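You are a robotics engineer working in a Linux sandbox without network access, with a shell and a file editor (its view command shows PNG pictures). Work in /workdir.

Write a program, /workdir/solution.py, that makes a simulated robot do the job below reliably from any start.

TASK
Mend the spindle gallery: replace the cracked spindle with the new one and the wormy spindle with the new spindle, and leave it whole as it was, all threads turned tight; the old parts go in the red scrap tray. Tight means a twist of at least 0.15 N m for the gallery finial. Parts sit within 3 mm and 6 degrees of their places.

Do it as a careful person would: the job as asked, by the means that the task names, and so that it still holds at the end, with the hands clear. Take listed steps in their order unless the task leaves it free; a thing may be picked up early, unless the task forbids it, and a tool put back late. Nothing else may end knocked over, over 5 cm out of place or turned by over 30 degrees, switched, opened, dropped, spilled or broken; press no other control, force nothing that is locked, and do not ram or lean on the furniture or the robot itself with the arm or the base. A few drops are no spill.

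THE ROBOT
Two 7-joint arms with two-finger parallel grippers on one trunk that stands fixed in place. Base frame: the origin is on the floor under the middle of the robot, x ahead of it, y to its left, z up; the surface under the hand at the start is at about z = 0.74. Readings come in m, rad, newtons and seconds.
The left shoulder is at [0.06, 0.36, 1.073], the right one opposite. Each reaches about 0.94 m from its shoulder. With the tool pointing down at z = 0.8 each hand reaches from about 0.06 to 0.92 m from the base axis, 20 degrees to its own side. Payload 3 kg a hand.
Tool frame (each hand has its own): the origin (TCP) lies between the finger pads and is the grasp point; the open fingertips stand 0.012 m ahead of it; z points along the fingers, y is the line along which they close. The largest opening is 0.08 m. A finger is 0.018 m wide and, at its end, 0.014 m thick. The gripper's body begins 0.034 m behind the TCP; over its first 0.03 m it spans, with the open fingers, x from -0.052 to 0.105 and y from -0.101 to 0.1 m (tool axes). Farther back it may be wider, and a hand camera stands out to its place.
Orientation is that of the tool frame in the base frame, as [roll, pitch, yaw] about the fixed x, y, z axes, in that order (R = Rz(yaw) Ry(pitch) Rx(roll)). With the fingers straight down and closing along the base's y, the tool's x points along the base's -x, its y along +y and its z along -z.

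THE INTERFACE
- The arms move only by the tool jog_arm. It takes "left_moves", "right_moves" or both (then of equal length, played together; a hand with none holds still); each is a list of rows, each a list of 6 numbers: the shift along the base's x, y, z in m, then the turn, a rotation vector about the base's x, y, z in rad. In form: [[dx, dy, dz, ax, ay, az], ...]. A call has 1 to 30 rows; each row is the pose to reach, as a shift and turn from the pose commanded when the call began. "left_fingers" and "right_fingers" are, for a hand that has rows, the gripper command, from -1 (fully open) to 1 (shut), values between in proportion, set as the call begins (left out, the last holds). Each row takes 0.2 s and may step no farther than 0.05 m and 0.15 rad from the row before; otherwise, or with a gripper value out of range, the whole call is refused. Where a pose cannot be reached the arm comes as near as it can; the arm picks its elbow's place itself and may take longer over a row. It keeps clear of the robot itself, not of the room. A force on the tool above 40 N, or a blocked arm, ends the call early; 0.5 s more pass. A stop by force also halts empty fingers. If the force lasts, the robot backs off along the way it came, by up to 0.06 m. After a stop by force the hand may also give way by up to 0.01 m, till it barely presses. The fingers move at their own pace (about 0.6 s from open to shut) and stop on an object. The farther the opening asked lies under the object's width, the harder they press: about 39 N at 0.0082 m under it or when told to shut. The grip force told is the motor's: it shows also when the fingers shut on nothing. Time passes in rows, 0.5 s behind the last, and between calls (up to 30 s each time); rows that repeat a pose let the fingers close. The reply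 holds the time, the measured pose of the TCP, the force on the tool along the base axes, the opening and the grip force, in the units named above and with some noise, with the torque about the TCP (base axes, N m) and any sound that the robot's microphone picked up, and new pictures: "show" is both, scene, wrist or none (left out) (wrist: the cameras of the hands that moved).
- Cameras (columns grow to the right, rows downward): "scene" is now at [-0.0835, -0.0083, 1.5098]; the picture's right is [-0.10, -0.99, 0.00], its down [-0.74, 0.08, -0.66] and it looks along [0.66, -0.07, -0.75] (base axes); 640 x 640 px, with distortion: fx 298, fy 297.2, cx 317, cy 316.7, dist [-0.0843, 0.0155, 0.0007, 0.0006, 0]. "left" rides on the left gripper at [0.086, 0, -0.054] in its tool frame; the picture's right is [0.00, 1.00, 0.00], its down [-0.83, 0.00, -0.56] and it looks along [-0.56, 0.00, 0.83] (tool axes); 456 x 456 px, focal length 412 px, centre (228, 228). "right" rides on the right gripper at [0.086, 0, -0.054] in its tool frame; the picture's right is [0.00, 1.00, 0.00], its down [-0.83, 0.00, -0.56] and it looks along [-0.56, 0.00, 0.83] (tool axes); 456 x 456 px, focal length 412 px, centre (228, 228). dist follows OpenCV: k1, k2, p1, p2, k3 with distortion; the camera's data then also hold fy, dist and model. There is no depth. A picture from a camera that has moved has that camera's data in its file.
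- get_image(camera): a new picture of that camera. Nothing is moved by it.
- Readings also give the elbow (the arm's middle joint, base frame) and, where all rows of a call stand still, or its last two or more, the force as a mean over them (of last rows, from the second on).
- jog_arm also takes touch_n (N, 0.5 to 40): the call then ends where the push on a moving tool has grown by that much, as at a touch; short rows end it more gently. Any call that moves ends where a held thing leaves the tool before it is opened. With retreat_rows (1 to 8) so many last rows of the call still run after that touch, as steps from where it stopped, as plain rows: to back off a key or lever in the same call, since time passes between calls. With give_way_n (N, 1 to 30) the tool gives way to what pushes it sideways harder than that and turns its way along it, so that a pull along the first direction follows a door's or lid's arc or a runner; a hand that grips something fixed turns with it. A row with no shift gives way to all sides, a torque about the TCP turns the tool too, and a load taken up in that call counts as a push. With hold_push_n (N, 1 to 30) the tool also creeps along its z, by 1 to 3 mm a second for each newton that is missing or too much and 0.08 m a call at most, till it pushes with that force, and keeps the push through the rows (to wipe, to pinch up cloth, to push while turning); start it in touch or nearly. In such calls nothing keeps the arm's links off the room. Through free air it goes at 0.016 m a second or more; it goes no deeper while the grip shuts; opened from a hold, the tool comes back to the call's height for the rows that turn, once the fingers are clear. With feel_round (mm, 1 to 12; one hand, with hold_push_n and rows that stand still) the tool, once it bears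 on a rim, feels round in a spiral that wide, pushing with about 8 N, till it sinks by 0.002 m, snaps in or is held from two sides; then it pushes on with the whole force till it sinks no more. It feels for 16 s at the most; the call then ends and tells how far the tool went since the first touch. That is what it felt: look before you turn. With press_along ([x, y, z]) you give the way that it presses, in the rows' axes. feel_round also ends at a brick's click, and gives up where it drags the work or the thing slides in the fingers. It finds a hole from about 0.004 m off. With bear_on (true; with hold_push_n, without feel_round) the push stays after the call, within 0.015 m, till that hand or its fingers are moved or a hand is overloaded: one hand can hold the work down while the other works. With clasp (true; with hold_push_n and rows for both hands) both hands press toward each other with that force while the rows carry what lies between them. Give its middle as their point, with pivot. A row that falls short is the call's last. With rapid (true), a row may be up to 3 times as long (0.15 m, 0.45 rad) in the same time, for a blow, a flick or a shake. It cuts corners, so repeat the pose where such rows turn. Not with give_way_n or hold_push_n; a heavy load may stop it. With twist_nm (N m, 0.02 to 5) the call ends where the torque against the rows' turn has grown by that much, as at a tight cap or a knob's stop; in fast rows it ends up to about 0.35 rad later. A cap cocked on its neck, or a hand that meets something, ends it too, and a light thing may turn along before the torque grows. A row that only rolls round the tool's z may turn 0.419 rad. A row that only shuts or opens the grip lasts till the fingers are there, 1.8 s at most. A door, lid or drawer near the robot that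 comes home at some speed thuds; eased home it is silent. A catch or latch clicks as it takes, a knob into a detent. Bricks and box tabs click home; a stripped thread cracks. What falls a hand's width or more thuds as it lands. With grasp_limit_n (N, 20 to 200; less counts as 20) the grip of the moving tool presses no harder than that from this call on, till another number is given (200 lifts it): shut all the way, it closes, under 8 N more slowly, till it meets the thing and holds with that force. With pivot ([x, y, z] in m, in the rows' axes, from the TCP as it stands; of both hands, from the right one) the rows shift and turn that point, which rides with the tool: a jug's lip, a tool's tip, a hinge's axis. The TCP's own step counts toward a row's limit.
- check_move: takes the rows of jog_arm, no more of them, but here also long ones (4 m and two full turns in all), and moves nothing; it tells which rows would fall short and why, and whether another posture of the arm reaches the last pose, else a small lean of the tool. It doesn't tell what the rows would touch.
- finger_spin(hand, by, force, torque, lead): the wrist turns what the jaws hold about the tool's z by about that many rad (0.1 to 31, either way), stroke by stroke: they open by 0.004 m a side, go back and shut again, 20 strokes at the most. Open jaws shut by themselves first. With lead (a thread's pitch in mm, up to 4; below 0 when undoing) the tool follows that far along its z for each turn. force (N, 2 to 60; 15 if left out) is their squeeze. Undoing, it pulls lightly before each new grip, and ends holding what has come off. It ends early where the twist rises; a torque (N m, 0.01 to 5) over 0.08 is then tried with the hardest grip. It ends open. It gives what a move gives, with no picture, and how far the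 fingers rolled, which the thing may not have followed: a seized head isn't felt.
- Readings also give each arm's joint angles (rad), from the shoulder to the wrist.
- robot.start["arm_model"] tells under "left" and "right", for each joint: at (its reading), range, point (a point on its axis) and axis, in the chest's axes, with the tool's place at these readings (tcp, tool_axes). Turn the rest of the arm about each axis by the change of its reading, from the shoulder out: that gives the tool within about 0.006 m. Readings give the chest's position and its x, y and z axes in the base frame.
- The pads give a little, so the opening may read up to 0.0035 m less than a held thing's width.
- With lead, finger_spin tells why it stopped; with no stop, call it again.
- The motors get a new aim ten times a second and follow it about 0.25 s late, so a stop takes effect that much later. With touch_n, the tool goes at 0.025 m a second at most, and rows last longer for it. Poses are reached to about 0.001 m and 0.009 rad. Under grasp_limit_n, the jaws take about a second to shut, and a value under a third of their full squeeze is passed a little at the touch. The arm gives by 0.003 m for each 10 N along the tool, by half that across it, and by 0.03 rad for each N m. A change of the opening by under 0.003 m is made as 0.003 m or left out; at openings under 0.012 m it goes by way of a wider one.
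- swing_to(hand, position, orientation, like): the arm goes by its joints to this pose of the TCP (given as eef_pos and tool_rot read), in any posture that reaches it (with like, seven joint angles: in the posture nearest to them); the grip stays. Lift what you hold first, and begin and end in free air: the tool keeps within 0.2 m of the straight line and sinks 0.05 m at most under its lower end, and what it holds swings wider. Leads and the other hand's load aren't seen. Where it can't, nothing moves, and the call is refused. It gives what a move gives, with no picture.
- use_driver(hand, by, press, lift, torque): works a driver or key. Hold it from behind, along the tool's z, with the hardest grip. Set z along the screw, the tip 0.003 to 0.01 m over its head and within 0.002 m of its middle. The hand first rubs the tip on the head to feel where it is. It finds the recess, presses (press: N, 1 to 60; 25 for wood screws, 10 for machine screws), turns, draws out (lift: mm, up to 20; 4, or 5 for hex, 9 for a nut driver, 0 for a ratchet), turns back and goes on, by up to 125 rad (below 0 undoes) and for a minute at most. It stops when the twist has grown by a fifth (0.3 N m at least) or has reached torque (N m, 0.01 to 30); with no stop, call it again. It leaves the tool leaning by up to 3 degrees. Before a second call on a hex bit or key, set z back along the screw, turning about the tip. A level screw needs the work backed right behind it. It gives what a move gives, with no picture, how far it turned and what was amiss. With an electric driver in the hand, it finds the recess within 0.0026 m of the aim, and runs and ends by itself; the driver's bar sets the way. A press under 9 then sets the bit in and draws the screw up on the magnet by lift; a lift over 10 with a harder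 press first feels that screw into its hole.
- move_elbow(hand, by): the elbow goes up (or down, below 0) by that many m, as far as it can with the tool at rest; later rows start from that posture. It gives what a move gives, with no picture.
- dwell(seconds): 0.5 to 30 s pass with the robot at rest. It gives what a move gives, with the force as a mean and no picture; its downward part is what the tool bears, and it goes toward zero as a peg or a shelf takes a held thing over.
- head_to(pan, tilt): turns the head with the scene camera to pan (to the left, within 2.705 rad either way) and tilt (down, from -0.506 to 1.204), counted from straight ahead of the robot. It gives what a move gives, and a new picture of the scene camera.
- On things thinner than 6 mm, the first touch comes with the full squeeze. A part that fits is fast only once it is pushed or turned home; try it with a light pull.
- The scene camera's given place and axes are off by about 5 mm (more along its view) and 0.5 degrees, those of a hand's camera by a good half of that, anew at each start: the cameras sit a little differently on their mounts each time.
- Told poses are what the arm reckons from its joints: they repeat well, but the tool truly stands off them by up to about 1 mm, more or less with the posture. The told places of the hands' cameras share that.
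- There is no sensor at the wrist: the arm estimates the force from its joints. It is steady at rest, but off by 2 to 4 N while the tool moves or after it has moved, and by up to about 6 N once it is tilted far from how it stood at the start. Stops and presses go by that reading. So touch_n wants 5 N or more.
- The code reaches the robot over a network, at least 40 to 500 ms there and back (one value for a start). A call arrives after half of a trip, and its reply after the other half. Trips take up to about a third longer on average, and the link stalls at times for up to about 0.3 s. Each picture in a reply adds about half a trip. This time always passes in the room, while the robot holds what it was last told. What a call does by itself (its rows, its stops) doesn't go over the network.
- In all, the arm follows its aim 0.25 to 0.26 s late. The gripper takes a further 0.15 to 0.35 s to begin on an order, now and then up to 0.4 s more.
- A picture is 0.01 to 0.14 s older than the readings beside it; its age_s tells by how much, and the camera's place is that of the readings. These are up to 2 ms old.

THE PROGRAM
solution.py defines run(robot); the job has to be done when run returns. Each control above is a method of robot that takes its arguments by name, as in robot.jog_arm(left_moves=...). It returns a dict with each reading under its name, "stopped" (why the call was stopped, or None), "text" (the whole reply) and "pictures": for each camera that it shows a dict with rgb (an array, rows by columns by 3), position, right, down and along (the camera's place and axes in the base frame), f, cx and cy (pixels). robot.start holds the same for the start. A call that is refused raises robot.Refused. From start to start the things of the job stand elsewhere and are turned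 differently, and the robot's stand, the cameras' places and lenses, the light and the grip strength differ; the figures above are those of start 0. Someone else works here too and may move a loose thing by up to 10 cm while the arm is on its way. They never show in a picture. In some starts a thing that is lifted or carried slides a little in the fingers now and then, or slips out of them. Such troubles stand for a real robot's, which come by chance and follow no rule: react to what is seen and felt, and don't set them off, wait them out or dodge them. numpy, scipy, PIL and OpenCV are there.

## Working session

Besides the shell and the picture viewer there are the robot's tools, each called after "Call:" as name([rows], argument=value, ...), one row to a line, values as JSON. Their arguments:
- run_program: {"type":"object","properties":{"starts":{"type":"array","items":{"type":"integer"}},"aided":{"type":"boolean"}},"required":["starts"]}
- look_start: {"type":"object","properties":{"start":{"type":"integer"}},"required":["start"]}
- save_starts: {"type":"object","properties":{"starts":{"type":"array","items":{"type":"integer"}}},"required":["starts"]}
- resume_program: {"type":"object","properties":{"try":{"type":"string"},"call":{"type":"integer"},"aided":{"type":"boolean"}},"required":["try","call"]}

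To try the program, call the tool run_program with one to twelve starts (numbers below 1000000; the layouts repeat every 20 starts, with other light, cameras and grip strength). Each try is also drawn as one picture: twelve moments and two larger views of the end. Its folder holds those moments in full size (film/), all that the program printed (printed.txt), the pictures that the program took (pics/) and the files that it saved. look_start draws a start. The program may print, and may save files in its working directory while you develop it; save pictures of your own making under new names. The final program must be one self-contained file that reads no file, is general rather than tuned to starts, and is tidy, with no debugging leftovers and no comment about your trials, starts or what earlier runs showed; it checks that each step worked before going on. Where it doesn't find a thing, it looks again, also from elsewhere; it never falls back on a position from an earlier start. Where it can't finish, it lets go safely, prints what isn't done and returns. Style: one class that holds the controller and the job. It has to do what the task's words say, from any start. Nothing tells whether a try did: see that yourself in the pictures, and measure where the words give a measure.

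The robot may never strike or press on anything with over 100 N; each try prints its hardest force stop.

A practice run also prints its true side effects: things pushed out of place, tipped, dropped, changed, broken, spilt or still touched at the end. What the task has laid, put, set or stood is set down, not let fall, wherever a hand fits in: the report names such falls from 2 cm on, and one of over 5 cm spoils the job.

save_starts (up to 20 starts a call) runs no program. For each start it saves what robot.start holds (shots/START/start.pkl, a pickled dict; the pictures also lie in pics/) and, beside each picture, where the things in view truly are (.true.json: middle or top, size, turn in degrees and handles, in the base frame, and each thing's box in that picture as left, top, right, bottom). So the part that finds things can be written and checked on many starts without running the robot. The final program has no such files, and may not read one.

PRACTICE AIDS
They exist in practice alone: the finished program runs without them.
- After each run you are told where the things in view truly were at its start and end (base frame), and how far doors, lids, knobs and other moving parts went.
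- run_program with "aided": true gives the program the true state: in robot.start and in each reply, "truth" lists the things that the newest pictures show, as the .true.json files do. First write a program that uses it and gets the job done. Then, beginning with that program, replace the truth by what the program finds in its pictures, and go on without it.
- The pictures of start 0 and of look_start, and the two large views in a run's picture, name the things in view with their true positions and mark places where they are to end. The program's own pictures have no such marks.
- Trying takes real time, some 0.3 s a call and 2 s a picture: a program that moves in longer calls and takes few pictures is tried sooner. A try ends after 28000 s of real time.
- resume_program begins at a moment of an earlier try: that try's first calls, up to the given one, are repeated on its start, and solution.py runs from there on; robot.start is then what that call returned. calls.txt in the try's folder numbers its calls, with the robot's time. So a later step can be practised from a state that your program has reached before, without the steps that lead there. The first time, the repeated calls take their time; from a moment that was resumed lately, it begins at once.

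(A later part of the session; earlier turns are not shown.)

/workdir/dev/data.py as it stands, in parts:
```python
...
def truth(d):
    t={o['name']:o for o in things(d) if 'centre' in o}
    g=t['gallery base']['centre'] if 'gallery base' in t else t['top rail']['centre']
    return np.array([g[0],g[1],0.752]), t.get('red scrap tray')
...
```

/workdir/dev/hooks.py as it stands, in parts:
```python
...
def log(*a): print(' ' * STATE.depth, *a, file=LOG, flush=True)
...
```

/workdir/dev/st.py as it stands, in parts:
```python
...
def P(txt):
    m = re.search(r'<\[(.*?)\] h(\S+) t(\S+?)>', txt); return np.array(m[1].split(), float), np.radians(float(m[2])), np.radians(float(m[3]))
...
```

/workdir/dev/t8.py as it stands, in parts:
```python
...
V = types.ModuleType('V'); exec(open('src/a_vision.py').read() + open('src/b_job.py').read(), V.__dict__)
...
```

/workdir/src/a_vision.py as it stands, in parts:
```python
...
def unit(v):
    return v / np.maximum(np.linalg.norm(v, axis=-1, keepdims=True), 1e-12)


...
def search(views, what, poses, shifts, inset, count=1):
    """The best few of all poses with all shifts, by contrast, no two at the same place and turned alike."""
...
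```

Call:
run_program(starts=[41,44,47,49,51,53,55,58,62,66], aided=true)

```text
start 41: the program ran to its end; ended at 1333 s after 503 calls; force stops 0; side effects: none; picture: runs/023_start41/film.png
truly, at the start (base frame, m): spindle middle [0.515, 0.135, 0.808], turned -90.0 degrees; spindle middle [0.67, -0.003, 0.818], turned -90.0 degrees; spindle middle [0.515, 0.075, 0.808], turned -90.0 degrees; spindle middle [0.67, -0.157, 0.818], turned -90.0 degrees; top rail middle [0.67, -0.055, 0.869], turned -90.0 degrees; gallery finial middle [0.67, -0.055, 0.891], turned -90.0 degrees; cracked spindle middle [0.67, 0.047, 0.818], turned -90.0 degrees; wormy spindle middle [0.67, -0.107, 0.818], turned -90.0 degrees; scrap tray top [0.512, -0.159, 0.744], turned -85.0 degrees; red scrap tray middle [0.512, -0.159, 0.757], turned -85.0 degrees; red tape gun middle [0.614, 0.384, 0.769], turned 10.0 degrees; gallery base middle [0.67, -0.055, 0.817], turned -90.0 degrees; spindle gallery leaflet middle [0.867, -0.08, 0.873], turned -102.0 degrees
truly, at the end (base frame, m): spindle middle [0.671, -0.108, 0.818], turned -93.0 degrees; spindle middle [0.671, -0.004, 0.818], turned -81.0 degrees; spindle middle [0.671, 0.046, 0.818], turned -86.0 degrees; spindle middle [0.671, -0.158, 0.818], turned -91.0 degrees; top rail middle [0.67, -0.057, 0.869], turned -90.0 degrees; gallery finial middle [0.671, -0.056, 0.891], turned -126.0 degrees; cracked spindle middle [0.52, -0.101, 0.754], turned -50.0 degrees; wormy spindle middle [0.522, -0.158, 0.754], turned -26.0 degrees; scrap tray top [0.509, -0.158, 0.744], turned -86.0 degrees; red tape gun middle [0.614, 0.384, 0.769], turned 10.0 degrees; brown carton right bottom flap middle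 [0.493, 0.605, 0.745], turned to -0.0 degrees (shut 90.0, open 0.0); brown carton back bottom flap middle [0.489, 0.635, 0.751], turned to 0.0 degrees (shut 90.0, open 0.0); red scrap tray middle [0.509, -0.158, 0.757], turned -86.0 degrees; brown carton back wall middle [0.58, 0.635, 0.751], turned to 178.0 degrees (shut 90.0, open 0.0)
truly, parts that move: brown carton right bottom flap turns from 90 (shut) to 0 (open) degrees: -0 at the start, -0 to -0 on the way, -0 at the end; brown carton back bottom flap turns from 90 (shut) to 0 (open) degrees: 0 at the start, 0 to 0 on the way, 0 at the end; brown carton back wall turns from 90 (shut) to 0 (open) degrees: 178 at the start, 178 to 178 on the way, 178 at the end
plan {'scrap_spindle102': 0.02, 'scrap_spindle-52': 0.03}
Setback: the wormy spindle slipped out of the left hand.
Setback: the finial is not where it was measured.
Setback: the finial is not to be seen on its stud.
The gallery is mended.

start 44: the program ran to its end; ended at 1021 s after 406 calls; force stops 0; side effects: none; picture: runs/023_start44/film.png
truly, at the start (base frame, m): spindle middle [0.465, 0.235, 0.808], turned -90.0 degrees; spindle middle [0.62, 0.097, 0.818], turned -90.0 degrees; spindle middle [0.465, 0.175, 0.808], turned -90.0 degrees; spindle middle [0.62, -0.057, 0.818], turned -90.0 degrees; top rail middle [0.62, 0.045, 0.869], turned -90.0 degrees; gallery finial middle [0.62, 0.045, 0.891], turned -90.0 degrees; cracked spindle middle [0.62, 0.147, 0.818], turned -90.0 degrees; wormy spindle middle [0.62, -0.007, 0.818], turned -90.0 degrees; scrap tray top [0.47, -0.081, 0.744], turned -86.0 degrees; red tape gun middle [0.564, 0.484, 0.769], turned 10.0 degrees; red scrap tray middle [0.47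, -0.081, 0.757], turned -86.0 degrees; gallery base middle [0.62, 0.045, 0.817], turned -90.0 degrees; spindle gallery leaflet middle [0.886, 0.025, 0.873], turned -79.0 degrees
truly, at the end (base frame, m): spindle middle [0.62, -0.007, 0.818], turned -90.0 degrees; spindle middle [0.62, 0.097, 0.818], turned -91.0 degrees; spindle middle [0.62, 0.146, 0.818], turned -90.0 degrees; spindle middle [0.62, -0.057, 0.818], turned -91.0 degrees; top rail middle [0.621, 0.044, 0.869], turned -90.0 degrees; gallery finial middle [0.62, 0.045, 0.891], turned 146.0 degrees; cracked spindle middle [0.468, -0.111, 0.754], turned 149.0 degrees; wormy spindle middle [0.471, -0.049, 0.754], turned -29.0 degrees; scrap tray top [0.47, -0.081, 0.744], turned -86.0 degrees; red tape gun middle [0.564, 0.484, 0.769], turned 10.0 degrees
plan {'scrap_spindle102': 0.03, 'scrap_spindle-52': 0.19}
Setback: the cracked spindle slipped out of the left hand.
Setback: the wormy spindle slipped out of the left hand.
The gallery is mended.

start 47: the program ran to its end; ended at 1099 s after 441 calls; force stops 0; side effects: none; picture: runs/023_start47/film.png
truly, at the start (base frame, m): spindle middle [0.515, 0.135, 0.808], turned -90.0 degrees; spindle middle [0.67, -0.003, 0.818], turned -90.0 degrees; spindle middle [0.515, 0.075, 0.808], turned -90.0 degrees; spindle middle [0.67, -0.157, 0.818], turned -90.0 degrees; top rail middle [0.67, -0.055, 0.869], turned -90.0 degrees; gallery finial middle [0.67, -0.055, 0.891], turned -90.0 degrees; cracked spindle middle [0.67, 0.047, 0.818], turned -90.0 degrees; wormy spindle middle [0.67, -0.107, 0.818], turned -90.0 degrees; scrap tray top [0.506, -0.134, 0.744], turned -103.0 degrees; red scrap tray middle [0.506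, -0.134, 0.757], turned -103.0 degrees; red tape gun middle [0.614, 0.384, 0.769], turned 10.0 degrees; gallery base middle [0.67, -0.055, 0.817], turned -90.0 degrees
truly, at the end (base frame, m): spindle middle [0.669, -0.107, 0.818], turned -92.0 degrees; spindle middle [0.669, -0.003, 0.818], turned -96.0 degrees; spindle middle [0.669, 0.047, 0.818], turned -91.0 degrees; spindle middle [0.669, -0.157, 0.818], turned -91.0 degrees; top rail middle [0.67, -0.054, 0.869], turned -90.0 degrees; gallery finial middle [0.669, -0.054, 0.891], turned -63.0 degrees; cracked spindle middle [0.469, -0.134, 0.754], turned 4.0 degrees; wormy spindle middle [0.52, -0.116, 0.754], turned -175.0 degrees; scrap tray top [0.504, -0.133, 0.744], turned -102.0 degrees; red tape gun middle [0.614, 0.384, 0.769], turned 10.0 degrees; brown carton right bottom flap middle [0.492, 0.605, 0.745], turned to -0.0 degrees (shut 90.0, open 0.0); brown carton back bottom flap middle [0.488, 0.635, 0.751], turned to 0.0 degrees (shut 90.0, open 0.0); brown carton right wall middle [0.58, 0.605, 0.745], turned to 2.0 degrees (shut 90.0, open 0.0); brown carton back wall middle [0.58, 0.635, 0.751], turned to 178.0 degrees (shut 90.0, open 0.0)
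truly, parts that move: brown carton right bottom flap turns from 90 (shut) to 0 (open) degrees: -0 at the start, -0 to -0 on the way, -0 at the end; brown carton back bottom flap turns from 90 (shut) to 0 (open) degrees: 0 at the start, 0 to 0 on the way, 0 at the end; brown carton right wall turns from 90 (shut) to 0 (open) degrees: 2 at the start, 2 to 2 on the way, 2 at the end; brown carton back wall turns from 90 (shut) to 0 (open) degrees: 178 at the start, 178 to 178 on the way, 178 at the end
plan {'scrap_spindle102': 0.09, 'scrap_spindle-52': 0.06}
Setback: the cracked spindle slipped out of the left hand.
Setback: the wormy spindle slipped out of the left hand.
The gallery is mended.

start 49: the program ran to its end; ended at 1094 s after 435 calls; force stops 0; side effects: none; picture: runs/023_start49/film.png
truly, at the start (base frame, m): spindle middle [0.565, 0.135, 0.808], turned -90.0 degrees; spindle middle [0.72, -0.003, 0.818], turned -90.0 degrees; spindle middle [0.565, 0.075, 0.808], turned -90.0 degrees; spindle middle [0.72, -0.157, 0.818], turned -90.0 degrees; top rail middle [0.72, -0.055, 0.869], turned -90.0 degrees; gallery finial middle [0.72, -0.055, 0.891], turned -90.0 degrees; cracked spindle middle [0.72, 0.047, 0.818], turned -90.0 degrees; wormy spindle middle [0.72, -0.107, 0.818], turned -90.0 degrees; scrap tray top [0.579, -0.225, 0.744], turned -79.0 degrees; red scrap tray middle [0.579, -0.225, 0.757], turned -79.0 degrees; red tape gun middle [0.664, 0.384, 0.769], turned 10.0 degrees; gallery base middle [0.72, -0.055, 0.817], turned -90.0 degrees
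truly, at the end (base frame, m): spindle middle [0.72, -0.108, 0.818], turned -71.0 degrees; spindle middle [0.72, -0.004, 0.818], turned -94.0 degrees; spindle middle [0.721, 0.046, 0.818], turned -92.0 degrees; spindle middle [0.72, -0.158, 0.818], turned -77.0 degrees; top rail middle [0.72, -0.055, 0.869], turned -90.0 degrees; gallery finial middle [0.72, -0.056, 0.891], turned -84.0 degrees; cracked spindle middle [0.591, -0.244, 0.754], turned 46.0 degrees; wormy spindle middle [0.59, -0.201, 0.754], turned 40.0 degrees; scrap tray top [0.579, -0.225, 0.744], turned -79.0 degrees; brown carton right bottom flap middle [0.543, 0.605, 0.745], turned to -0.0 degrees (shut 90.0, open 0.0); red tape gun middle [0.664, 0.384, 0.769], turned 10.0 degrees; red scrap tray middle [0.579, -0.225, 0.757], turned -79.0 degrees; brown carton back bottom flap middle [0.539, 0.635, 0.751], turned to 0.0 degrees (shut 90.0, open 0.0)
truly, parts that move: brown carton right bottom flap turns from 90 (shut) to 0 (open) degrees: -0 at the start, -0 to -0 on the way, -0 at the end; brown carton back bottom flap turns from 90 (shut) to 0 (open) degrees: 0 at the start, 0 to 0 on the way, 0 at the end
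plan {'scrap_spindle102': 0.04, 'scrap_spindle-52': 0.15}
Setback: the cracked spindle slipped out of the left hand.
Setback: the wormy spindle slipped out of the left hand.
The gallery is mended.

start 51: the program ran to its end; ended at 1180 s after 429 calls; force stops 0; side effects: none; picture: runs/023_start51/film.png
truly, at the start (base frame, m): spindle middle [0.515, 0.135, 0.808], turned -90.0 degrees; spindle middle [0.67, -0.003, 0.818], turned -90.0 degrees; spindle middle [0.515, 0.075, 0.808], turned -90.0 degrees; spindle middle [0.67, -0.157, 0.818], turned -90.0 degrees; top rail middle [0.67, -0.055, 0.869], turned -90.0 degrees; gallery finial middle [0.67, -0.055, 0.891], turned -90.0 degrees; cracked spindle middle [0.67, 0.047, 0.818], turned -90.0 degrees; wormy spindle middle [0.67, -0.107, 0.818], turned -90.0 degrees; scrap tray top [0.503, -0.184, 0.744], turned -83.0 degrees; red tape gun middle [0.614, 0.384, 0.769], turned 10.0 degrees; red scrap tray middle [0.503, -0.184, 0.757], turned -83.0 degrees; spindle gallery leaflet middle [0.903, 0.021, 0.873], turned -102.0 degrees; gallery base middle [0.67, -0.055, 0.817], turned -90.0 degrees
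truly, at the end (base frame, m): spindle middle [0.67, -0.106, 0.818], turned -94.0 degrees; spindle middle [0.671, -0.003, 0.818], turned -92.0 degrees; spindle middle [0.671, 0.048, 0.818], turned -92.0 degrees; spindle middle [0.67, -0.156, 0.818], turned -96.0 degrees; top rail middle [0.669, -0.055, 0.869], turned -90.0 degrees; gallery finial middle [0.67, -0.055, 0.891], turned 148.0 degrees; cracked spindle middle [0.519, -0.2, 0.754], turned -135.0 degrees; wormy spindle middle [0.497, -0.208, 0.762], turned 163.0 degrees; scrap tray top [0.497, -0.197, 0.744], turned -83.0 degrees; red tape gun middle [0.614, 0.384, 0.769], turned 10.0 degrees; brown carton right bottom flap middle [0.493, 0.605, 0.745], turned to -0.0 degrees (shut 90.0, open 0.0); red scrap tray middle [0.497, -0.197, 0.757], turned -83.0 degrees; brown carton back bottom flap middle [0.489, 0.635, 0.751], turned to 0.0 degrees (shut 90.0, open 0.0); brown carton back wall middle [0.58, 0.635, 0.751], turned to 178.0 degrees (shut 90.0, open 0.0)
truly, parts that move: brown carton right bottom flap turns from 90 (shut) to 0 (open) degrees: -0 at the start, -0 to -0 on the way, -0 at the end; brown carton back bottom flap turns from 90 (shut) to 0 (open) degrees: 0 at the start, 0 to 0 on the way, 0 at the end; brown carton back wall turns from 90 (shut) to 0 (open) degrees: 178 at the start, 178 to 178 on the way, 178 at the end
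plan {'scrap_spindle102': 0.03, 'scrap_spindle-52': 0.09}
Setback: the cracked spindle slipped out of the left hand.
Setback: the wormy spindle slipped out of the left hand.
The gallery is mended.

start 53: the program ran to its end; ended at 1345 s after 644 calls; force stops 0; side effects: none; picture: runs/023_start53/film.png
truly, at the start (base frame, m): spindle middle [0.465, 0.185, 0.808], turned -90.0 degrees; spindle middle [0.62, 0.047, 0.818], turned -90.0 degrees; spindle middle [0.465, 0.125, 0.808], turned -90.0 degrees; spindle middle [0.62, -0.107, 0.818], turned -90.0 degrees; top rail middle [0.62, -0.005, 0.869], turned -90.0 degrees; gallery finial middle [0.62, -0.005, 0.891], turned -90.0 degrees; cracked spindle middle [0.62, 0.097, 0.818], turned -90.0 degrees; wormy spindle middle [0.62, -0.057, 0.818], turned -90.0 degrees; scrap tray top [0.467, -0.104, 0.744], turned -95.0 degrees; red scrap tray middle [0.467, -0.104, 0.757], turned -95.0 degrees; gallery base middle [0.62, -0.005, 0.817], turned -90.0 degrees; red tape gun middle [0.564, 0.434, 0.769], turned 10.0 degrees
truly, at the end (base frame, m): spindle middle [0.62, -0.056, 0.818], turned -90.0 degrees; spindle middle [0.62, 0.047, 0.818], turned -90.0 degrees; spindle middle [0.621, 0.097, 0.818], turned -90.0 degrees; spindle middle [0.62, -0.107, 0.818], turned -90.0 degrees; top rail middle [0.621, -0.005, 0.869], turned -90.0 degrees; gallery finial middle [0.62, -0.005, 0.891], turned 136.0 degrees; cracked spindle middle [0.486, -0.091, 0.754], turned 124.0 degrees; wormy spindle middle [0.478, -0.125, 0.765], turned -4.0 degrees; scrap tray top [0.467, -0.104, 0.744], turned -95.0 degrees; red tape gun middle [0.564, 0.434, 0.769], turned 10.0 degrees; brown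 carton right bottom flap middle [0.442, 0.655, 0.745], turned to -0.0 degrees (shut 90.0, open 0.0); brown carton back bottom flap middle [0.438, 0.685, 0.751], turned to 0.0 degrees (shut 90.0, open 0.0); brown carton right wall middle [0.53, 0.655, 0.745], turned to 2.0 degrees (shut 90.0, open 0.0)
truly, parts that move: brown carton right bottom flap turns from 90 (shut) to 0 (open) degrees: -0 at the start, -0 to -0 on the way, -0 at the end; brown carton back bottom flap turns from 90 (shut) to 0 (open) degrees: 0 at the start, 0 to 0 on the way, 0 at the end; brown carton right wall turns from 90 (shut) to 0 (open) degrees: 2 at the start, 2 to 2 on the way, 2 at the end
plan {'scrap_spindle102': 0.03, 'scrap_spindle-52': 0.13}
Setback: the cracked spindle slipped out of the left hand.
Setback: the left hand did not get through (out of reach).
Setback: the wormy spindle slipped out of the left hand.
The gallery is mended.

start 55: the program ran to its end; ended at 1039 s after 432 calls; force stops 0; side effects: none; picture: runs/023_start55/film.png
truly, at the start (base frame, m): spindle middle [0.565, 0.135, 0.808], turned -90.0 degrees; spindle middle [0.72, -0.003, 0.818], turned -90.0 degrees; spindle middle [0.565, 0.075, 0.808], turned -90.0 degrees; spindle middle [0.72, -0.157, 0.818], turned -90.0 degrees; top rail middle [0.72, -0.055, 0.869], turned -90.0 degrees; gallery finial middle [0.72, -0.055, 0.891], turned -90.0 degrees; cracked spindle middle [0.72, 0.047, 0.818], turned -90.0 degrees; wormy spindle middle [0.72, -0.107, 0.818], turned -90.0 degrees; scrap tray top [0.558, -0.238, 0.744], turned -90.0 degrees; red scrap tray middle [0.558, -0.238, 0.757], turned -90.0 degrees; red tape gun middle [0.664, 0.384, 0.769], turned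 10.0 degrees; gallery base middle [0.72, -0.055, 0.817], turned -90.0 degrees
truly, at the end (base frame, m): spindle middle [0.721, -0.108, 0.818], turned -91.0 degrees; spindle middle [0.721, -0.003, 0.818], turned -90.0 degrees; spindle middle [0.721, 0.047, 0.818], turned -90.0 degrees; spindle middle [0.72, -0.157, 0.818], turned -90.0 degrees; top rail middle [0.72, -0.056, 0.869], turned -90.0 degrees; gallery finial middle [0.721, -0.055, 0.891], turned -107.0 degrees; cracked spindle middle [0.563, -0.24, 0.754], turned -150.0 degrees; wormy spindle middle [0.508, -0.251, 0.754], turned -176.0 degrees; scrap tray top [0.559, -0.238, 0.744], turned -90.0 degrees; red scrap tray middle [0.559, -0.238, 0.757], turned -90.0 degrees; brown carton right bottom flap middle [0.543, 0.605, 0.745], turned to -0.0 degrees (shut 90.0, open 0.0); red tape gun middle [0.664, 0.384, 0.769], turned 10.0 degrees; brown carton back bottom flap middle [0.539, 0.635, 0.751], turned to 0.0 degrees (shut 90.0, open 0.0)
truly, parts that move: brown carton right bottom flap turns from 90 (shut) to 0 (open) degrees: -0 at the start, -0 to -0 on the way, -0 at the end; brown carton back bottom flap turns from 90 (shut) to 0 (open) degrees: 0 at the start, 0 to 0 on the way, 0 at the end
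plan {'scrap_spindle102': 0.05, 'scrap_spindle-52': 0.17}
Setback: the cracked spindle slipped out of the left hand.
Setback: the wormy spindle slipped out of the left hand.
Not done: the spindle 102 mm from the middle does not look sound.

start 58: the program ran to its end; ended at 1048 s after 421 calls; force stops 0; side effects: none; picture: runs/023_start58/film.png
truly, at the start (base frame, m): spindle middle [0.515, 0.135, 0.808], turned -90.0 degrees; spindle middle [0.67, -0.003, 0.818], turned -90.0 degrees; spindle middle [0.515, 0.075, 0.808], turned -90.0 degrees; spindle middle [0.67, -0.157, 0.818], turned -90.0 degrees; top rail middle [0.67, -0.055, 0.869], turned -90.0 degrees; gallery finial middle [0.67, -0.055, 0.891], turned -90.0 degrees; cracked spindle middle [0.67, 0.047, 0.818], turned -90.0 degrees; wormy spindle middle [0.67, -0.107, 0.818], turned -90.0 degrees; scrap tray top [0.501, -0.204, 0.744], turned -83.0 degrees; red scrap tray middle [0.501, -0.204, 0.757], turned -83.0 degrees; red tape gun middle [0.614, 0.384, 0.769], turned 10.0 degrees; gallery base middle [0.67, -0.055, 0.817], turned -90.0 degrees
truly, at the end (base frame, m): spindle middle [0.67, -0.106, 0.818], turned -88.0 degrees; spindle middle [0.669, -0.002, 0.818], turned -89.0 degrees; spindle middle [0.669, 0.049, 0.818], turned -88.0 degrees; spindle middle [0.67, -0.155, 0.818], turned -89.0 degrees; top rail middle [0.669, -0.053, 0.869], turned -90.0 degrees; gallery finial middle [0.67, -0.054, 0.891], turned 150.0 degrees; cracked spindle middle [0.487, -0.206, 0.754], turned -160.0 degrees; wormy spindle middle [0.533, -0.179, 0.754], turned 35.0 degrees; scrap tray top [0.5, -0.204, 0.744], turned -82.0 degrees; red tape gun middle [0.614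, 0.384, 0.769], turned 10.0 degrees; brown carton right bottom flap middle [0.492, 0.605, 0.745], turned to -0.0 degrees (shut 90.0, open 0.0); red scrap tray middle [0.5, -0.204, 0.757], turned -82.0 degrees; brown carton back bottom flap middle [0.488, 0.635, 0.751], turned to 0.0 degrees (shut 90.0, open 0.0); brown carton back wall middle [0.58, 0.635, 0.751], turned to 178.0 degrees (shut 90.0, open 0.0)
truly, parts that move: brown carton right bottom flap turns from 90 (shut) to 0 (open) degrees: -0 at the start, -0 to -0 on the way, -0 at the end; brown carton back bottom flap turns from 90 (shut) to 0 (open) degrees: 0 at the start, 0 to 0 on the way, 0 at the end; brown carton right wall turns from 90 (shut) to 0 (open) degrees: 2 at the start, 2 to 2 on the way, 2 at the end; brown carton back wall turns from 90 (shut) to 0 (open) degrees: 178 at the start, 178 to 178 on the way, 178 at the end
plan {'scrap_spindle102': 0.08, 'scrap_spindle-52': 0.09}
Setback: the cracked spindle slipped out of the left hand.
Setback: the wormy spindle slipped out of the left hand.
The gallery is mended.

start 62: the program ran to its end; ended at 1040 s after 446 calls; force stops 0; side effects: none; picture: runs/023_start62/film.png
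truly, at the start (base frame, m): spindle middle [0.565, 0.085, 0.808], turned -90.0 degrees; spindle middle [0.72, -0.053, 0.818], turned -90.0 degrees; spindle middle [0.565, 0.025, 0.808], turned -90.0 degrees; spindle middle [0.72, -0.207, 0.818], turned -90.0 degrees; top rail middle [0.72, -0.105, 0.869], turned -90.0 degrees; gallery finial middle [0.72, -0.105, 0.891], turned -90.0 degrees; cracked spindle middle [0.72, -0.003, 0.818], turned -90.0 degrees; wormy spindle middle [0.72, -0.157, 0.818], turned -90.0 degrees; scrap tray top [0.557, -0.152, 0.744], turned 167.0 degrees; red tape gun middle [0.664, 0.334, 0.769], turned 10.0 degrees; red scrap tray middle [0.557, -0.152, 0.757], turned 167.0 degrees; gallery base middle [0.72, -0.105, 0.817], turned -90.0 degrees
truly, at the end (base frame, m): spindle middle [0.72, -0.157, 0.818], turned -90.0 degrees; spindle middle [0.72, -0.053, 0.818], turned -91.0 degrees; spindle middle [0.721, -0.003, 0.818], turned -90.0 degrees; spindle middle [0.72, -0.208, 0.818], turned -90.0 degrees; top rail middle [0.72, -0.106, 0.869], turned -90.0 degrees; gallery finial middle [0.72, -0.105, 0.891], turned 140.0 degrees; cracked spindle middle [0.546, -0.117, 0.754], turned 109.0 degrees; wormy spindle middle [0.585, -0.124, 0.764], turned -125.0 degrees; scrap tray top [0.558, -0.152, 0.744], turned 167.0 degrees; brown carton right bottom flap middle [0.543, 0.555, 0.745], turned to -0.0 degrees (shut 90.0, open 0.0); brown carton back bottom flap middle [0.539, 0.585, 0.751], turned to 0.0 degrees (shut 90.0, open 0.0); red tape gun middle [0.664, 0.334, 0.769], turned 10.0 degrees; brown carton back wall middle [0.63, 0.585, 0.751], turned to 178.0 degrees (shut 90.0, open 0.0)
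truly, parts that move: brown carton right bottom flap turns from 90 (shut) to 0 (open) degrees: -0 at the start, -0 to -0 on the way, -0 at the end; brown carton back bottom flap turns from 90 (shut) to 0 (open) degrees: 0 at the start, 0 to 0 on the way, 0 at the end; brown carton right wall turns from 90 (shut) to 0 (open) degrees: 2 at the start, 2 to 2 on the way, 2 at the end; brown carton back wall turns from 90 (shut) to 0 (open) degrees: 178 at the start, 178 to 178 on the way, 178 at the end
plan {'scrap_spindle102': 0.06, 'scrap_spindle-52': 0.1}
Setback: the cracked spindle slipped out of the left hand.
Setback: the cracked spindle slipped out of the left hand.
Setback: the cracked spindle is no longer where it was seen.
Setback: the wormy spindle slipped out of the left hand.
The gallery is mended.

start 66: the program ran to its end; ended at 1283 s after 487 calls; force stops 0; side effects: none; picture: runs/023_start66/film.png
truly, at the start (base frame, m): spindle middle [0.515, 0.185, 0.808], turned -90.0 degrees; spindle middle [0.67, 0.047, 0.818], turned -90.0 degrees; spindle middle [0.515, 0.125, 0.808], turned -90.0 degrees; spindle middle [0.67, -0.107, 0.818], turned -90.0 degrees; top rail middle [0.67, -0.005, 0.869], turned -90.0 degrees; gallery finial middle [0.67, -0.005, 0.891], turned -90.0 degrees; cracked spindle middle [0.67, 0.097, 0.818], turned -90.0 degrees; wormy spindle middle [0.67, -0.057, 0.818], turned -90.0 degrees; scrap tray top [0.512, -0.167, 0.744], turned -85.0 degrees; red tape gun middle [0.614, 0.434, 0.769], turned 10.0 degrees; red scrap tray middle [0.512, -0.167, 0.757], turned -85.0 degrees; gallery base middle [0.67, -0.005, 0.817], turned -90.0 degrees; spindle gallery leaflet middle [0.85, 0.028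, 0.873], turned -89.0 degrees
truly, at the end (base frame, m): spindle middle [0.669, -0.057, 0.818], turned -89.0 degrees; spindle middle [0.669, 0.046, 0.818], turned -87.0 degrees; spindle middle [0.669, 0.096, 0.818], turned -91.0 degrees; spindle middle [0.67, -0.107, 0.818], turned -90.0 degrees; top rail middle [0.67, -0.005, 0.869], turned -90.0 degrees; gallery finial middle [0.669, -0.005, 0.891], turned 151.0 degrees; cracked spindle middle [0.521, -0.187, 0.754], turned -146.0 degrees; wormy spindle middle [0.527, -0.136, 0.754], turned -131.0 degrees; scrap tray top [0.512, -0.167, 0.744], turned -85.0 degrees; red tape gun middle [0.614, 0.434, 0.769], turned 10.0 degrees; red scrap tray middle [0.512, -0.167, 0.757], turned -85.0 degrees; brown carton back bottom flap middle [0.488, 0.685, 0.751], turned to 0.0 degrees (shut 90.0, open 0.0)
truly, parts that move: brown carton right bottom flap turns from 90 (shut) to 0 (open) degrees: -0 at the start, -0 to -0 on the way, -0 at the end; brown carton back bottom flap turns from 90 (shut) to 0 (open) degrees: 0 at the start, 0 to 0 on the way, 0 at the end
plan {'scrap_spindle102': 0.09, 'scrap_spindle-52': 0.12}
Setback: the cracked spindle slipped out of the left hand.
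Setback: the cracked spindle is no longer where it was seen.
Setback: the wormy spindle slipped out of the left hand.
Setback: the finial is not where it was measured.
The gallery is mended.
```

```bash
cd /workdir && for s in 41 66; do echo == $s; n=$(grep -n "XX centre_on_finial" runs/023_start$s/log.txt | head -1 | cut -d: -f1); sed -n "$((n-24)),$((n+3))p" runs/023_start$s/log.txt | python3 -c "
import sys,re
for l in sys.stdin:
    l=l.rstrip()
    if ' pic ' in l:
        a,_,b=l.partition('|'); l=a+'|'+';'.join(x for x in b.split(';') if re.search('finial',x))
    l=re.sub(r' q \[.*?\]','',l); l=re.sub(r'(?<![0-9])0\.','.',l).replace('  ',' ')
    print(l[:250])
"; done; tail -42 runs/023_start55/log.txt | grep -E "fit|< \{" | cut -c1-150
```

```text
== 41
   #369 pic right | finial [.67, -.056, .905] y165 t2
    fit teal <[ .672 -.0573 .7519] h.1 t.1> s.85 c.60
    fit teal <[ .6705 -.0569 .7569] h.1 t.0> s.40 c.32
   #370 888.4s jog_ r n3 {'touch_n': 10} -> [.6722, -.0569, .9163] [3.14, -.009, -3.136] F [.4, .5, -2.7] Tz -.06 o .0245 35.1
  < lift_finial True
  > hold right finial
   #371 889.5s jog_ r n1 -> [.6684, -.0567, .9218] [3.14, .005, 3.138] F [1.7, .7, -1.0] Tz .04 o .0245 34.7
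   #372 890.8s jog_ r n1 -> [.6694, -.0563, .9046] [3.14, .005, -3.135] F [-.4, 1.2, .8] Tz .07 o .0245 34.7
   #373 892.0s jog_ r n1 -> [.668, -.0568, .9049] [3.138, .005, -3.133] F [.4, 1.6, .2] Tz .07 o .0245 34.8
   #374 893.1s jog_ r n1 -> [.6683, -.0563, .9049] [-3.138, .005, -3.14] F [-.3, 1.1, -.1] Tz .03 o .0245 34.2
   #375 894.4s jog_ r n1 -> [.6699, -.0565, .905] [-3.138, .005, -3.14] F [-.5, 1.2, .6] Tz .01 o .0245 34.9
   #376 895.5s jog_ r n1 -> [.6679, -.0569, .9043] [-3.138, .005, -3.14] F [.5, 1.9, .4] Tz .06 o .0245 35.0
   #377 898.4s jog_ r n10 {'touch_n': 5} -> [.6685, -.0569, .8958] [-3.138, .005, -3.14] F [-.3, 1.5, 2.2] Tz .18 o .0245 35.7 !! stopped in row 9 (right hand): the force on the tool changed by as much as was asked; the commanded pose now lies on the
   #378 pic right | finial [.667, -.056, .898] y165 t1
   fit gold <[ .6691 -.0569 .882 ] h.0 t.9> s.56 c.90
   fit gold <[ .6693 -.057  .882 ] h-.0 t1.3> s.62 c.91
  #379 920.9s fing r n0 {'by': 31, 'force': 15, 'torque': .3, 'lead': 1.0} -> [.6679, -.0558, .8929] [-3.141, .0, -1.747] F [.1, 2.0, 2.2] Tz -.02 o .0173 18.2 !! fingers rolled: 1.745 strokes: 2 stopped: the grip shut on nothing
 > centre_on_finial
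   #380 pic right | finial [.669, -.047, .89] y149 t82
   fit gold <[ .6714 -.0566 .8762] h.0 t.1> s.31 c.13
   fit gold <[ .6712 -.0566 .8781] h.0 t.1> s.31 c.17
   fit gold <[ .6714 -.0566 .8798] h.0 t.1> s.26 c.28
   fit gold <[ .6712 -.0566 .8819] h.0 t.1> s.16 c.24
   #381 923.2s jog_ r n1 {'right_fingers': .0} -> [.6679, -.0557, .893] [-3.141, .0, -1.747] F [-.1, 2.0, 2.2] Tz -.02 o .04 .1
  XX centre_on_finial the finial is not where it was measured
  #382 925.5s jog_ r n4 {'touch_n': 20} -> [.6674, -.0555, .9227] [-3.141, .0, -1.747] F [-1.0, 1.2, -1.6] Tz -.04 o .04 .0
 > refit_finial
 > track_finial
== 66
   #421 1006.1s jog_ r n1 -> [.6688, -.0038, .8934] [-3.141, .0, 1.56] F [-2.0, 1.9, 3.4] Tz .07 o .0388 .0
   #422 1007.2s jog_ r n1 -> [.6675, -.0039, .8947] [3.14, .0, 1.56] F [-.5, 1.9, 3.1] Tz .06 o .0388 .0
 < centre_on_finial .0047
  #423 1068.8s fing r n0 {'by': 31, 'force': 15, 'torque': .3, 'lead': 1.0} -> [.6693, -.006, .8913] [-3.141, .002, 1.544] F [1.2, -.2, 3.3] Tz .09 o .0388 .0 !! fingers rolled: 15.708 strokes: 6
 > centre_on_finial
   #424 pic right | finial [.669, -.006, .892] y72 t0
   fit gold <[ .6683 -.0034 .8782] h-.1 t.1> s.54 c.67
   fit gold <[ .6683 -.0036 .8792] h-.1 t.1> s.67 c.69
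   fit gold <[ .6683 -.0036 .8792] h-.1 t.0> s.62 c.70
   fit gold <[ .6683 -.0035 .8819] h-.1 t.0> s.33 c.41
   #425 1070.6s jog_ r n1 -> [.6676, -.0036, .8924] [-3.141, .002, 1.544] F [1.2, -.6, 2.7] Tz .09 o .0388 .0
   #426 1071.6s jog_ r n1 -> [.6687, -.0037, .8914] [-3.141, .002, 1.544] F [.8, -1.7, 2.5] Tz .12 o .0388 .1
   #427 1072.7s jog_ r n1 -> [.6687, -.0037, .8914] [-3.141, .002, 1.544] F [.8, -1.7, 2.5] Tz .12 o .0388 .0
   #428 1073.7s jog_ r n1 -> [.6675, -.0037, .8926] [3.14, .002, 1.544] F [.0, .0, 2.3] Tz .07 o .0388 .1
   #429 1074.8s jog_ r n1 -> [.6688, -.0039, .891] [-3.141, .002, 1.544] F [-.2, -.7, 1.8] Tz .11 o .0388 .1
 < centre_on_finial .0025
  #430 1111.4s fing r n0 {'by': 31, 'force': 15, 'torque': .3, 'lead': 1.0} -> [.6681, -.0055, .8913] [3.14, .005, -3.105] F [.9, .5, 3.2] Tz .03 o .039 .0 !! fingers rolled: 5.166 strokes: 4 stopped: the twist at the wrist rose to the torque asked f
 > centre_on_finial
   #431 pic right | finial [.67, -.005, .891] y153 t0
   fit gold <[ .6683 -.0038 .8776] h-.1 t.1> s.35 c.36
   fit gold <[ .6683 -.0037 .8783] h-.1 t.0> s.37 c.38
   fit gold <[ .6684 -.0042 .8811] h-.1 t.2> s.35 c.48
   fit gold <[ .6682 -.0039 .8823] h-.1 t.1> s.41 c.35
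   #432 1113.1s jog_ r n1 {'right_fingers': .0} -> [.6681, -.0055, .8914] [3.14, .005, -3.105] F [.9, .4, 3.3] Tz .03 o .039 .1
  XX centre_on_finial the finial is not where it was measured
  #433 1115.2s jog_ r n4 {'touch_n': 20} -> [.6682, -.0057, .9219] [3.14, .005, -3.107] F [.4, -.4, 2.4] Tz -.01 o .039 .0
 > refit_finial
 > track_finial
       fit teal <[ 0.7215 -0.0552  0.7519] h0.3 t0.1> s0.89 c0.70
       fit teal <[ 0.7216 -0.0552  0.7518] h0.3 t0.1> s0.87 c0.70
       fit teal <[ 0.7214 -0.0552  0.7519] h0.3 t0.1> s0.90 c0.70
       fit teal <[ 0.7215 -0.0552  0.7519] h0.3 t0.1> s0.89 c0.70
       fit teal <[ 0.7215 -0.0552  0.7519] h0.3 t0.1> s0.89 c0.70
      fit wood <[ 0.7218 -0.1573  0.7738] h0.3 t0.2> s0.98 c0.91
      fit wood <[ 0.7216 -0.1076  0.7741] h0.3 t0.3> s0.98 c0.86
       fit teal <[ 0.7223 -0.0551  0.7518] h0.2 t0.0> s0.90 c0.72
       fit teal <[ 0.7223 -0.0551  0.7518] h0.2 t0.0> s0.90 c0.72
       fit teal <[ 0.7222 -0.0551  0.7518] h0.2 t0.0> s0.90 c0.72
       fit teal <[ 0.7223 -0.0551  0.7518] h0.2 t0.0> s0.90 c0.72
       fit teal <[ 0.7223 -0.0551  0.7518] h0.2 t0.0> s0.90 c0.72
      fit wood <[ 0.7219 -0.0032  0.7739] h0.2 t0.1> s0.99 c0.92
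      fit wood <[0.7218 0.0469 0.774 ] h0.2 t0.2> s0.97 c0.88
  < {-102: '0.000/0/True', -52: '0.000/0/True', 52: '0.000/0/True', 102: '0.026/14/True'}
```

```bash
cd /workdir && cat > dev/sh.sh <<'EOF'
#!/bin/bash
# sh.sh run from to [keep]
sed -n "$2,$3p" runs/*$1/log.txt | python3 -c "
import sys,re
for l in sys.stdin:
    l=l.rstrip()
    if ' pic ' in l:
        a,_,b=l.partition('|'); l=a+'|'+';'.join(x for x in b.split(';') if re.search(sys.argv[1],x))
    l=re.sub(r' q \[.*?\]','',l); l=re.sub(r'(?<![0-9])0\.','.',l).replace('  ',' ').replace('jog_ ','').replace(\"'\",'').replace('the force on the tool changed by as much as was asked; the commanded pose now lies on the','touch')
    print(l[:${5:-200}])
" "${4:-finial}"
EOF
chmod +x dev/sh.sh; n=$(grep -n "> measure_stud" runs/023_start41/log.txt | head -1 | cut -d: -f1); m=$(grep -n "#369 pic" runs/023_start41/log.txt | cut -d: -f1); dev/sh.sh 023_start41 $n $m 'finial|rail' | grep -v "swin\|park\|seek\|locate"
```

```text
 > measure_stud
  > look_over_middle
   #334 817.1s r n1 {right_fingers: -.25} -> [.6693, -.0579, .9202] [-3.142, -.005, -1.573] F [1.0, .8, -1.3] Tz -.08 o .05 .0
   #335 822.5s r n22 -> [.671, -.0563, .9314] [-3.141, .007, 2.033] F [.3, .8, .3] Tz -.03 o .05 .0
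   #336 pic right | top rail [.67, -.056, .869] y-90 t0; finial [.532, -.016, .755] y-121 t0
   #337 826.8s r n13 -> [.6709, -.0579, .932] [-3.138, -.001, -2.681] F [.7, 1.9, .4] Tz -.02 o .05 .1
   #338 pic right | top rail [.67, -.056, .869] y-90 t0; finial [.532, -.016, .755] y-121 t0
   #339 831.0s r n13 -> [.67, -.0572, .9308] [3.138, -.007, -1.107] F [.5, 1.4, -.1] Tz -.05 o .05 .0
   #340 pic right | top rail [.67, -.056, .869] y-90 t0; finial [.532, -.016, .755] y-121 t0
   #341 835.3s r n13 -> [.6706, -.0564, .932] [3.14, .0, .459] F [-.2, 1.2, -.3] Tz -.03 o .05 .1
   #342 pic right | top rail [.67, -.056, .869] y-90 t0; finial [.532, -.016, .755] y-121 t0
  < look_over_middle [4]
  > measure_base [4]
    fit teal <[ .6713 -.0571 .7519] h.0 t.3> s.86 c.65
    fit teal <[ .6713 -.0571 .7519] h.0 t.3> s.86 c.64
    fit teal <[ .6713 -.0571 .7519] h.0 t.3> s.86 c.65
    fit teal <[ .6713 -.057  .7519] h.0 t.3> s.85 c.64
    fit teal <[ .6713 -.0571 .7519] h.0 t.3> s.86 c.65
  < measure_base <[ .6713 -.0571 .7519] h.0 t.3>
   fit teal <[ .6707 -.0572 .8689] h.1 t.1> s.93 c.78
   fit gold <[ .6716 -.0566 .7519] h.0 t.3> s.62 c.00
 > refit_finial
 > track_finial
   #343 843.5s r n22 -> [.4892, -.1342, 1.0048] [3.053, -.068, -2.274] F [1.0, 1.5, -1.0] Tz .04 o .05 .0
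   #344 846.0s r n7 -> [.4297, -.1589, 1.0283] [3.141, -.152, 3.14] F [1.4, 2.5, -.2] Tz .11 o .05 .1
   #345 pic right | top rail [.67, -.056, .869] y-90 t0; finial [.532, -.016, .755] y-121 t0
 < scrap [<[ .5365 -.1215 .7539] h-107.8 t90.0>, <[ .5085 -.1099 .7539] h-135.6 t90.0>]
 > start_finial
  > hold right finial
  > pick_up right finial
    #346 850.0s r n7 -> [.4204, -.4099, 1.1002] [-3.138, .0, -3.14] F [.1, 1.9, .2] Tz .01 o .05 .0
   > plan_grip right finial <[ .5316 -.016  .739 ] h75.1 t.0>
   < plan <[ .5316 -.016  .753 ] h-105.0 t180.0> cost .19 lean -.00 open .037 [.  .  .014]
    #348 852.9s r n1 {right_fingers: .07499999999999984} -> [.4197, -.4096, 1.1] [-3.138, .0, -3.14] F [.6, 1.6, .3] Tz -.09 o .0371 .0
    #349 856.3s r n12 -> [.5319, -.0153, .922] [-3.14, -.003, -1.827] F [.3, -.1, -.3] Tz .0 o .0371 .1
    #350 857.8s r n3 -> [.5315, -.0168, .8036] [3.14, .004, -1.831] F [.0, 2.0, -.6] Tz -.09 o .0371 .0
    #351 pic right | top rail [.67, -.056, .869] y-90 t0; finial [.532, -.016, .755] y-121 t0
    fit gold <[ .5329 -.0165 .7401] h75.1 t.1> s.78 c.73
   > come_down right <[ .5329 -.0165 .753 ] h-105.0 t180.0>
    #352 861.3s r n5 {touch_n: 7} -> [.5327, -.0169, .7605] [3.14, .004, -1.84] F [.4, 2.6, 1.2] Tz .03 o .0371 .0
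    #353 863.1s r n4 {touch_n: 6} -> [.5332, -.0164, .7526] [3.141, -.005, -1.831] F [.3, 1.9, 1.6] Tz .0 o .0371 .0
   < come_down False
    #354 864.3s r n1 -> [.5332, -.0162, .7534] [3.141, -.005, -1.831] F [.1, 1.7, .9] Tz -.02 o .0371 .0
    #355 865.4s r n1 -> [.5332, -.0162, .7534] [3.141, -.005, -1.831] F [.1, 1.7, 1.0] Tz -.02 o .0371 .1
    #356 866.6s r n1 -> [.5327, -.0162, .753] [3.141, -.005, -1.831] F [.2, 1.9, .6] Tz -.07 o .0371 .1
    #357 867.8s r n1 -> [.5328, -.0175, .752] [3.141, -.005, -1.831] F [.2, 2.4, 1.3] Tz .08 o .0371 .1
    #358 868.9s r n1 -> [.5325, -.0158, .7533] [3.141, -.005, -1.831] F [.3, 1.8, .5] Tz .03 o .0371 .1
   > grasp right finial <[.0006 .0006 .0143] h-179.9 t179.7>
    #359 870.4s r n1 {right_fingers: 1.0, grasp_limit_n: 200} -> [.5326, -.016, .7532] [3.14, .003, -1.831] F [.6, 1.5, .4] Tz -.06 o .0245 35.3
    #360 872.7s r n7 {touch_n: 20} -> [.5325, -.0165, .783] [3.14, .003, -1.831] F [.8, 2.6, -2.1] Tz -.06 o .0245 35.1
   #361 874.3s r n3 -> [.5327, -.0162, .8433] [-3.14, -.004, -1.831] F [1.3, 1.9, -1.2] Tz -.02 o .0245 35.3
   #362 877.5s r n11 -> [.6715, -.0565, .9207] [-3.14, -.001, -3.136] F [-.7, 1.2, -.2] Tz -.09 o .0245 35.2
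   #363 878.7s r n1 -> [.6726, -.0575, .9047] [3.136, -.002, 3.14] F [-.3, 1.5, -.6] Tz .07 o .0245 34.7
   #364 879.9s r n1 -> [.6707, -.0555, .9043] [-3.136, -.003, -3.141] F [.0, 1.2, -.7] Tz .0 o .0245 34.5
   #365 881.1s r n1 -> [.6719, -.0567, .9045] [3.14, -.009, -3.136] F [-.5, 1.7, -.5] Tz .03 o .0245 35.0
   #366 883.5s r n10 {touch_n: 5} -> [.6724, -.0566, .8968] [3.14, -.007, -3.136] F [1.6, .8, .0] Tz -.1 o .0245 35.7 !! stopped in row 7 (right hand): touch rows line, as far along as the tool got
   #367 pic right | top rail [.671, -.056, .869] y-90 t0; finial [.671, -.056, .899] y165 t2
   fit gold <[ .6743 -.0566 .8819] h.2 t.4> s.72 c.90
   fit gold <[ .6746 -.0565 .8819] h.2 t.6> s.43 c.91
  > lift_finial
   #368 886.0s r n4 {touch_n: 20} -> [.6722, -.0566, .9034] [3.14, -.009, -3.136] F [1.2, 1.2, -1.6] Tz -.05 o .0245 35.2
   #369 pic right | top rail [.671, -.056, .869] y-90 t0; finial [.67, -.056, .905] y165 t2
```

```bash
cd /workdir && cat > dev/t29.py <<'EOF'
exec(open('dev/st.py').read())
rows = []
for run in sorted(glob.glob('runs/02*')):
    lines = open(run + '/log.txt').read().split('\n'); on = False; k = 0
    for i, l in enumerate(lines):
        s = l.strip()
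        if s.startswith('> start_finial'): on = True
        if s.startswith('> grasp right finial'): grip = P(s)[0]; k = 0
        if s.startswith('fit gold') and 'c0.00' in s: stud = P(s)[0]
        if on and re.match(r'#\d+ pic right', s) and "'touch_n': 5" in lines[i - 1] and 'fit gold' in lines[i + 2]:
            tool = np.array(eval(re.search(r'-> (\[.*?\])', lines[i - 1])[1])); F = eval(re.search(r'F (\[.*?\])', lines[i - 1])[1]); F0 = eval(re.search(r'F (\[.*?\])', lines[i - 2])[1])
            tr = re.search(r'finial (\[.*?\]) y\S+ t(\d+)', s); truth = np.array(eval(tr[1])) - [0, 0, 0.015]
            held = tool - [0, 0, grip[2]]; found = P(lines[i + 2])[0]; d = found - held; sight = V.unit(np.array([0.086, 0, -0.058]))
            perp = d[0] * -sight[2] + d[2] * sight[0]; k += 1
            print('%s k%d held-top %.1f truth-top %.1f  x: held-truth %.1f found-truth %.1f found-stud %.1f truth-stud %.1f y %.1f perp %.1f dF %.1f %s' % (run[5:], k, (held[2] - stud[2] - .13) * 1e3, (truth[2] - .882) * 1e3, (held - truth)[0] * 1e3, (found - truth)[0] * 1e3, (found - stud)[0] * 1e3, (truth - stud)[0] * 1e3, (truth - stud)[1] * 1e3, perp * 1e3, F[2] - F0[2], lines[i + 3].strip()[:14]))
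EOF
python3 dev/t29.py
```

```text
020_start69 k1 held-top 0.8 truth-top 0.0  x: held-truth -1.6 found-truth 0.5 found-stud 3.1 truth-stud 2.6 y -0.9 perp 0.5 dF 1.0 #485 1203.2s f
020_start70 k1 held-top -1.0 truth-top 0.0  x: held-truth -1.7 found-truth 0.2 found-stud 2.1 truth-stud 1.9 y 0.0 perp 1.9 dF 1.0 #479 1040.5s f
021_start33 k1 held-top -2.3 truth-top 0.0  x: held-truth -1.2 found-truth -1.1 found-stud -0.2 truth-stud 0.9 y 0.9 perp 2.0 dF 2.2 #366 856.2s fi
021_start37 k1 held-top -1.7 truth-top 0.0  x: held-truth 1.0 found-truth 2.1 found-stud 0.5 truth-stud -1.6 y 0.1 perp 2.0 dF 0.8 #337 787.7s fi
021_start41 k1 held-top 0.1 truth-top 0.0  x: held-truth 0.5 found-truth 2.0 found-stud 1.4 truth-stud -0.6 y 0.6 perp 0.8 dF 2.3 #345 930.5s fi
021_start47 k1 held-top -0.9 truth-top 0.0  x: held-truth -0.6 found-truth -1.1 found-stud 1.1 truth-stud 2.2 y -0.4 perp 0.5 dF 2.1 #348 865.6s fi
021_start51 k1 held-top -0.6 truth-top 0.0  x: held-truth 0.4 found-truth 3.0 found-stud 3.2 truth-stud 0.2 y 0.8 perp 2.0 dF 0.4 > lift_finial
021_start51 k2 held-top -0.7 truth-top 0.0  x: held-truth 0.9 found-truth 2.9 found-stud 0.1 truth-stud -2.8 y -0.2 perp 1.7 dF 0.1 #387 996.4s fi
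021_start53 k1 held-top -0.3 truth-top 0.0  x: held-truth 0.5 found-truth 0.4 found-stud 1.3 truth-stud 0.9 y -1.5 perp 0.2 dF -0.6 #352 925.1s fi
021_start58 k1 held-top 0.6 truth-top 0.0  x: held-truth 0.4 found-truth 2.1 found-stud 2.2 truth-stud 0.1 y -0.7 perp 0.5 dF 1.5 #340 832.3s fi
021_start59 k1 held-top 0.1 truth-top 0.0  x: held-truth -0.1 found-truth 0.4 found-stud 0.5 truth-stud 0.1 y 0.0 perp 0.2 dF 0.7 #339 774.2s fi
021_start62 k1 held-top -1.2 truth-top 0.0  x: held-truth 0.3 found-truth 1.4 found-stud 1.6 truth-stud 0.2 y 0.6 perp 1.6 dF 0.5 #365 900.4s fi
021_start65 k1 held-top -0.1 truth-top 0.0  x: held-truth -1.7 found-truth 0.4 found-stud 2.0 truth-stud 1.6 y 0.7 perp 1.3 dF 2.4 #378 904.1s fi
021_start66 k1 held-top 0.7 truth-top 0.0  x: held-truth -0.8 found-truth -0.3 found-stud 0.0 truth-stud 0.3 y -0.4 perp -0.3 dF 1.7 #340 867.7s fi
022_start39 k1 held-top -0.3 truth-top 0.0  x: held-truth -0.2 found-truth -1.1 found-stud -1.1 truth-stud 0.0 y -0.5 perp -0.3 dF 2.5 #576 1348.6s f
022_start60 k1 held-top 0.1 truth-top 0.0  x: held-truth -0.2 found-truth -0.7 found-stud -0.1 truth-stud 0.6 y -0.7 perp -0.4 dF 0.7 #976 1945.5s f
022_start61 k1 held-top -0.2 truth-top 0.0  x: held-truth -0.9 found-truth 1.2 found-stud 0.9 truth-stud -0.3 y 0.5 perp 1.3 dF 1.9 #508 1091.9s f
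022_start63 k1 held-top 1.0 truth-top 0.0  x: held-truth 0.0 found-truth 1.5 found-stud 1.9 truth-stud 0.4 y 0.5 perp 0.0 dF 1.7 #458 973.4s fi
022_start64 k1 held-top -1.3 truth-top 0.0  x: held-truth 1.0 found-truth 2.2 found-stud 0.8 truth-stud -1.4 y 0.2 perp 1.7 dF 1.1 #516 1147.2s f
022_start67 k1 held-top 0.7 truth-top 0.0  x: held-truth 0.3 found-truth 2.0 found-stud 1.8 truth-stud -0.2 y -0.8 perp 0.4 dF 0.6 #538 1197.6s f
022_start68 k1 held-top -2.4 truth-top 0.0  x: held-truth 0.0 found-truth -0.4 found-stud 0.6 truth-stud 1.0 y -0.6 perp 1.8 dF -0.3 #442 1019.6s f
023_start41 k1 held-top 0.6 truth-top 2.0  x: held-truth 1.4 found-truth 3.6 found-stud 3.0 truth-stud -0.6 y 0.6 perp 0.7 dF 0.5 > lift_finial
023_start41 k2 held-top -0.4 truth-top 1.0  x: held-truth 1.5 found-truth 2.3 found-stud -2.3 truth-stud -4.6 y 0.6 perp 0.9 dF 1.8 #379 920.9s fi
023_start41 k1 held-top 0.7 truth-top 0.0  x: held-truth 0.2 found-truth 2.1 found-stud 1.5 truth-stud -0.6 y 0.6 perp 0.4 dF 1.3 #468 1171.5s f
023_start44 k1 held-top 0.3 truth-top 0.0  x: held-truth 0.8 found-truth 1.9 found-stud 2.2 truth-stud 0.3 y 0.0 perp 0.4 dF 3.0 #371 864.4s fi
023_start47 k1 held-top 0.5 truth-top 0.0  x: held-truth 0.0 found-truth -0.3 found-stud 0.8 truth-stud 1.1 y 0.6 perp -0.6 dF 1.2 #408 941.4s fi
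023_start49 k1 held-top 0.6 truth-top 2.0  x: held-truth -0.1 found-truth 2.7 found-stud 3.0 truth-stud 0.3 y 0.2 perp 1.0 dF 1.1 > lift_finial
023_start49 k2 held-top -0.9 truth-top 0.0  x: held-truth 0.3 found-truth 0.8 found-stud -1.9 truth-stud -2.7 y 0.2 perp 1.0 dF 2.6 #402 949.3s fi
023_start51 k1 held-top -0.3 truth-top 0.0  x: held-truth 0.2 found-truth 2.1 found-stud 1.8 truth-stud -0.3 y -0.1 perp 1.3 dF 0.4 #383 955.4s fi
023_start53 k1 held-top -0.2 truth-top 0.0  x: held-truth 0.9 found-truth 0.3 found-stud 1.3 truth-stud 1.0 y -0.7 perp -0.2 dF 2.8 #611 1188.6s f
023_start55 k1 held-top -1.9 truth-top 0.0  x: held-truth 0.7 found-truth 2.3 found-stud 1.3 truth-stud -1.0 y -0.9 perp 2.5 dF 2.3 #402 898.0s fi
023_start58 k1 held-top 1.1 truth-top 0.0  x: held-truth 0.7 found-truth 2.2 found-stud 1.4 truth-stud -0.8 y -0.6 perp -0.1 dF 1.8 #393 910.9s fi
023_start62 k1 held-top -0.3 truth-top 0.0  x: held-truth -1.3 found-truth 0.1 found-stud 0.5 truth-stud 0.4 y -0.3 perp 1.0 dF 3.0 #416 900.8s fi
023_start66 k1 held-top 1.3 truth-top 0.0  x: held-truth 1.1 found-truth 0.2 found-stud 0.6 truth-stud 0.4 y -0.5 perp -1.6 dF -0.2 #416 1001.3s f
```

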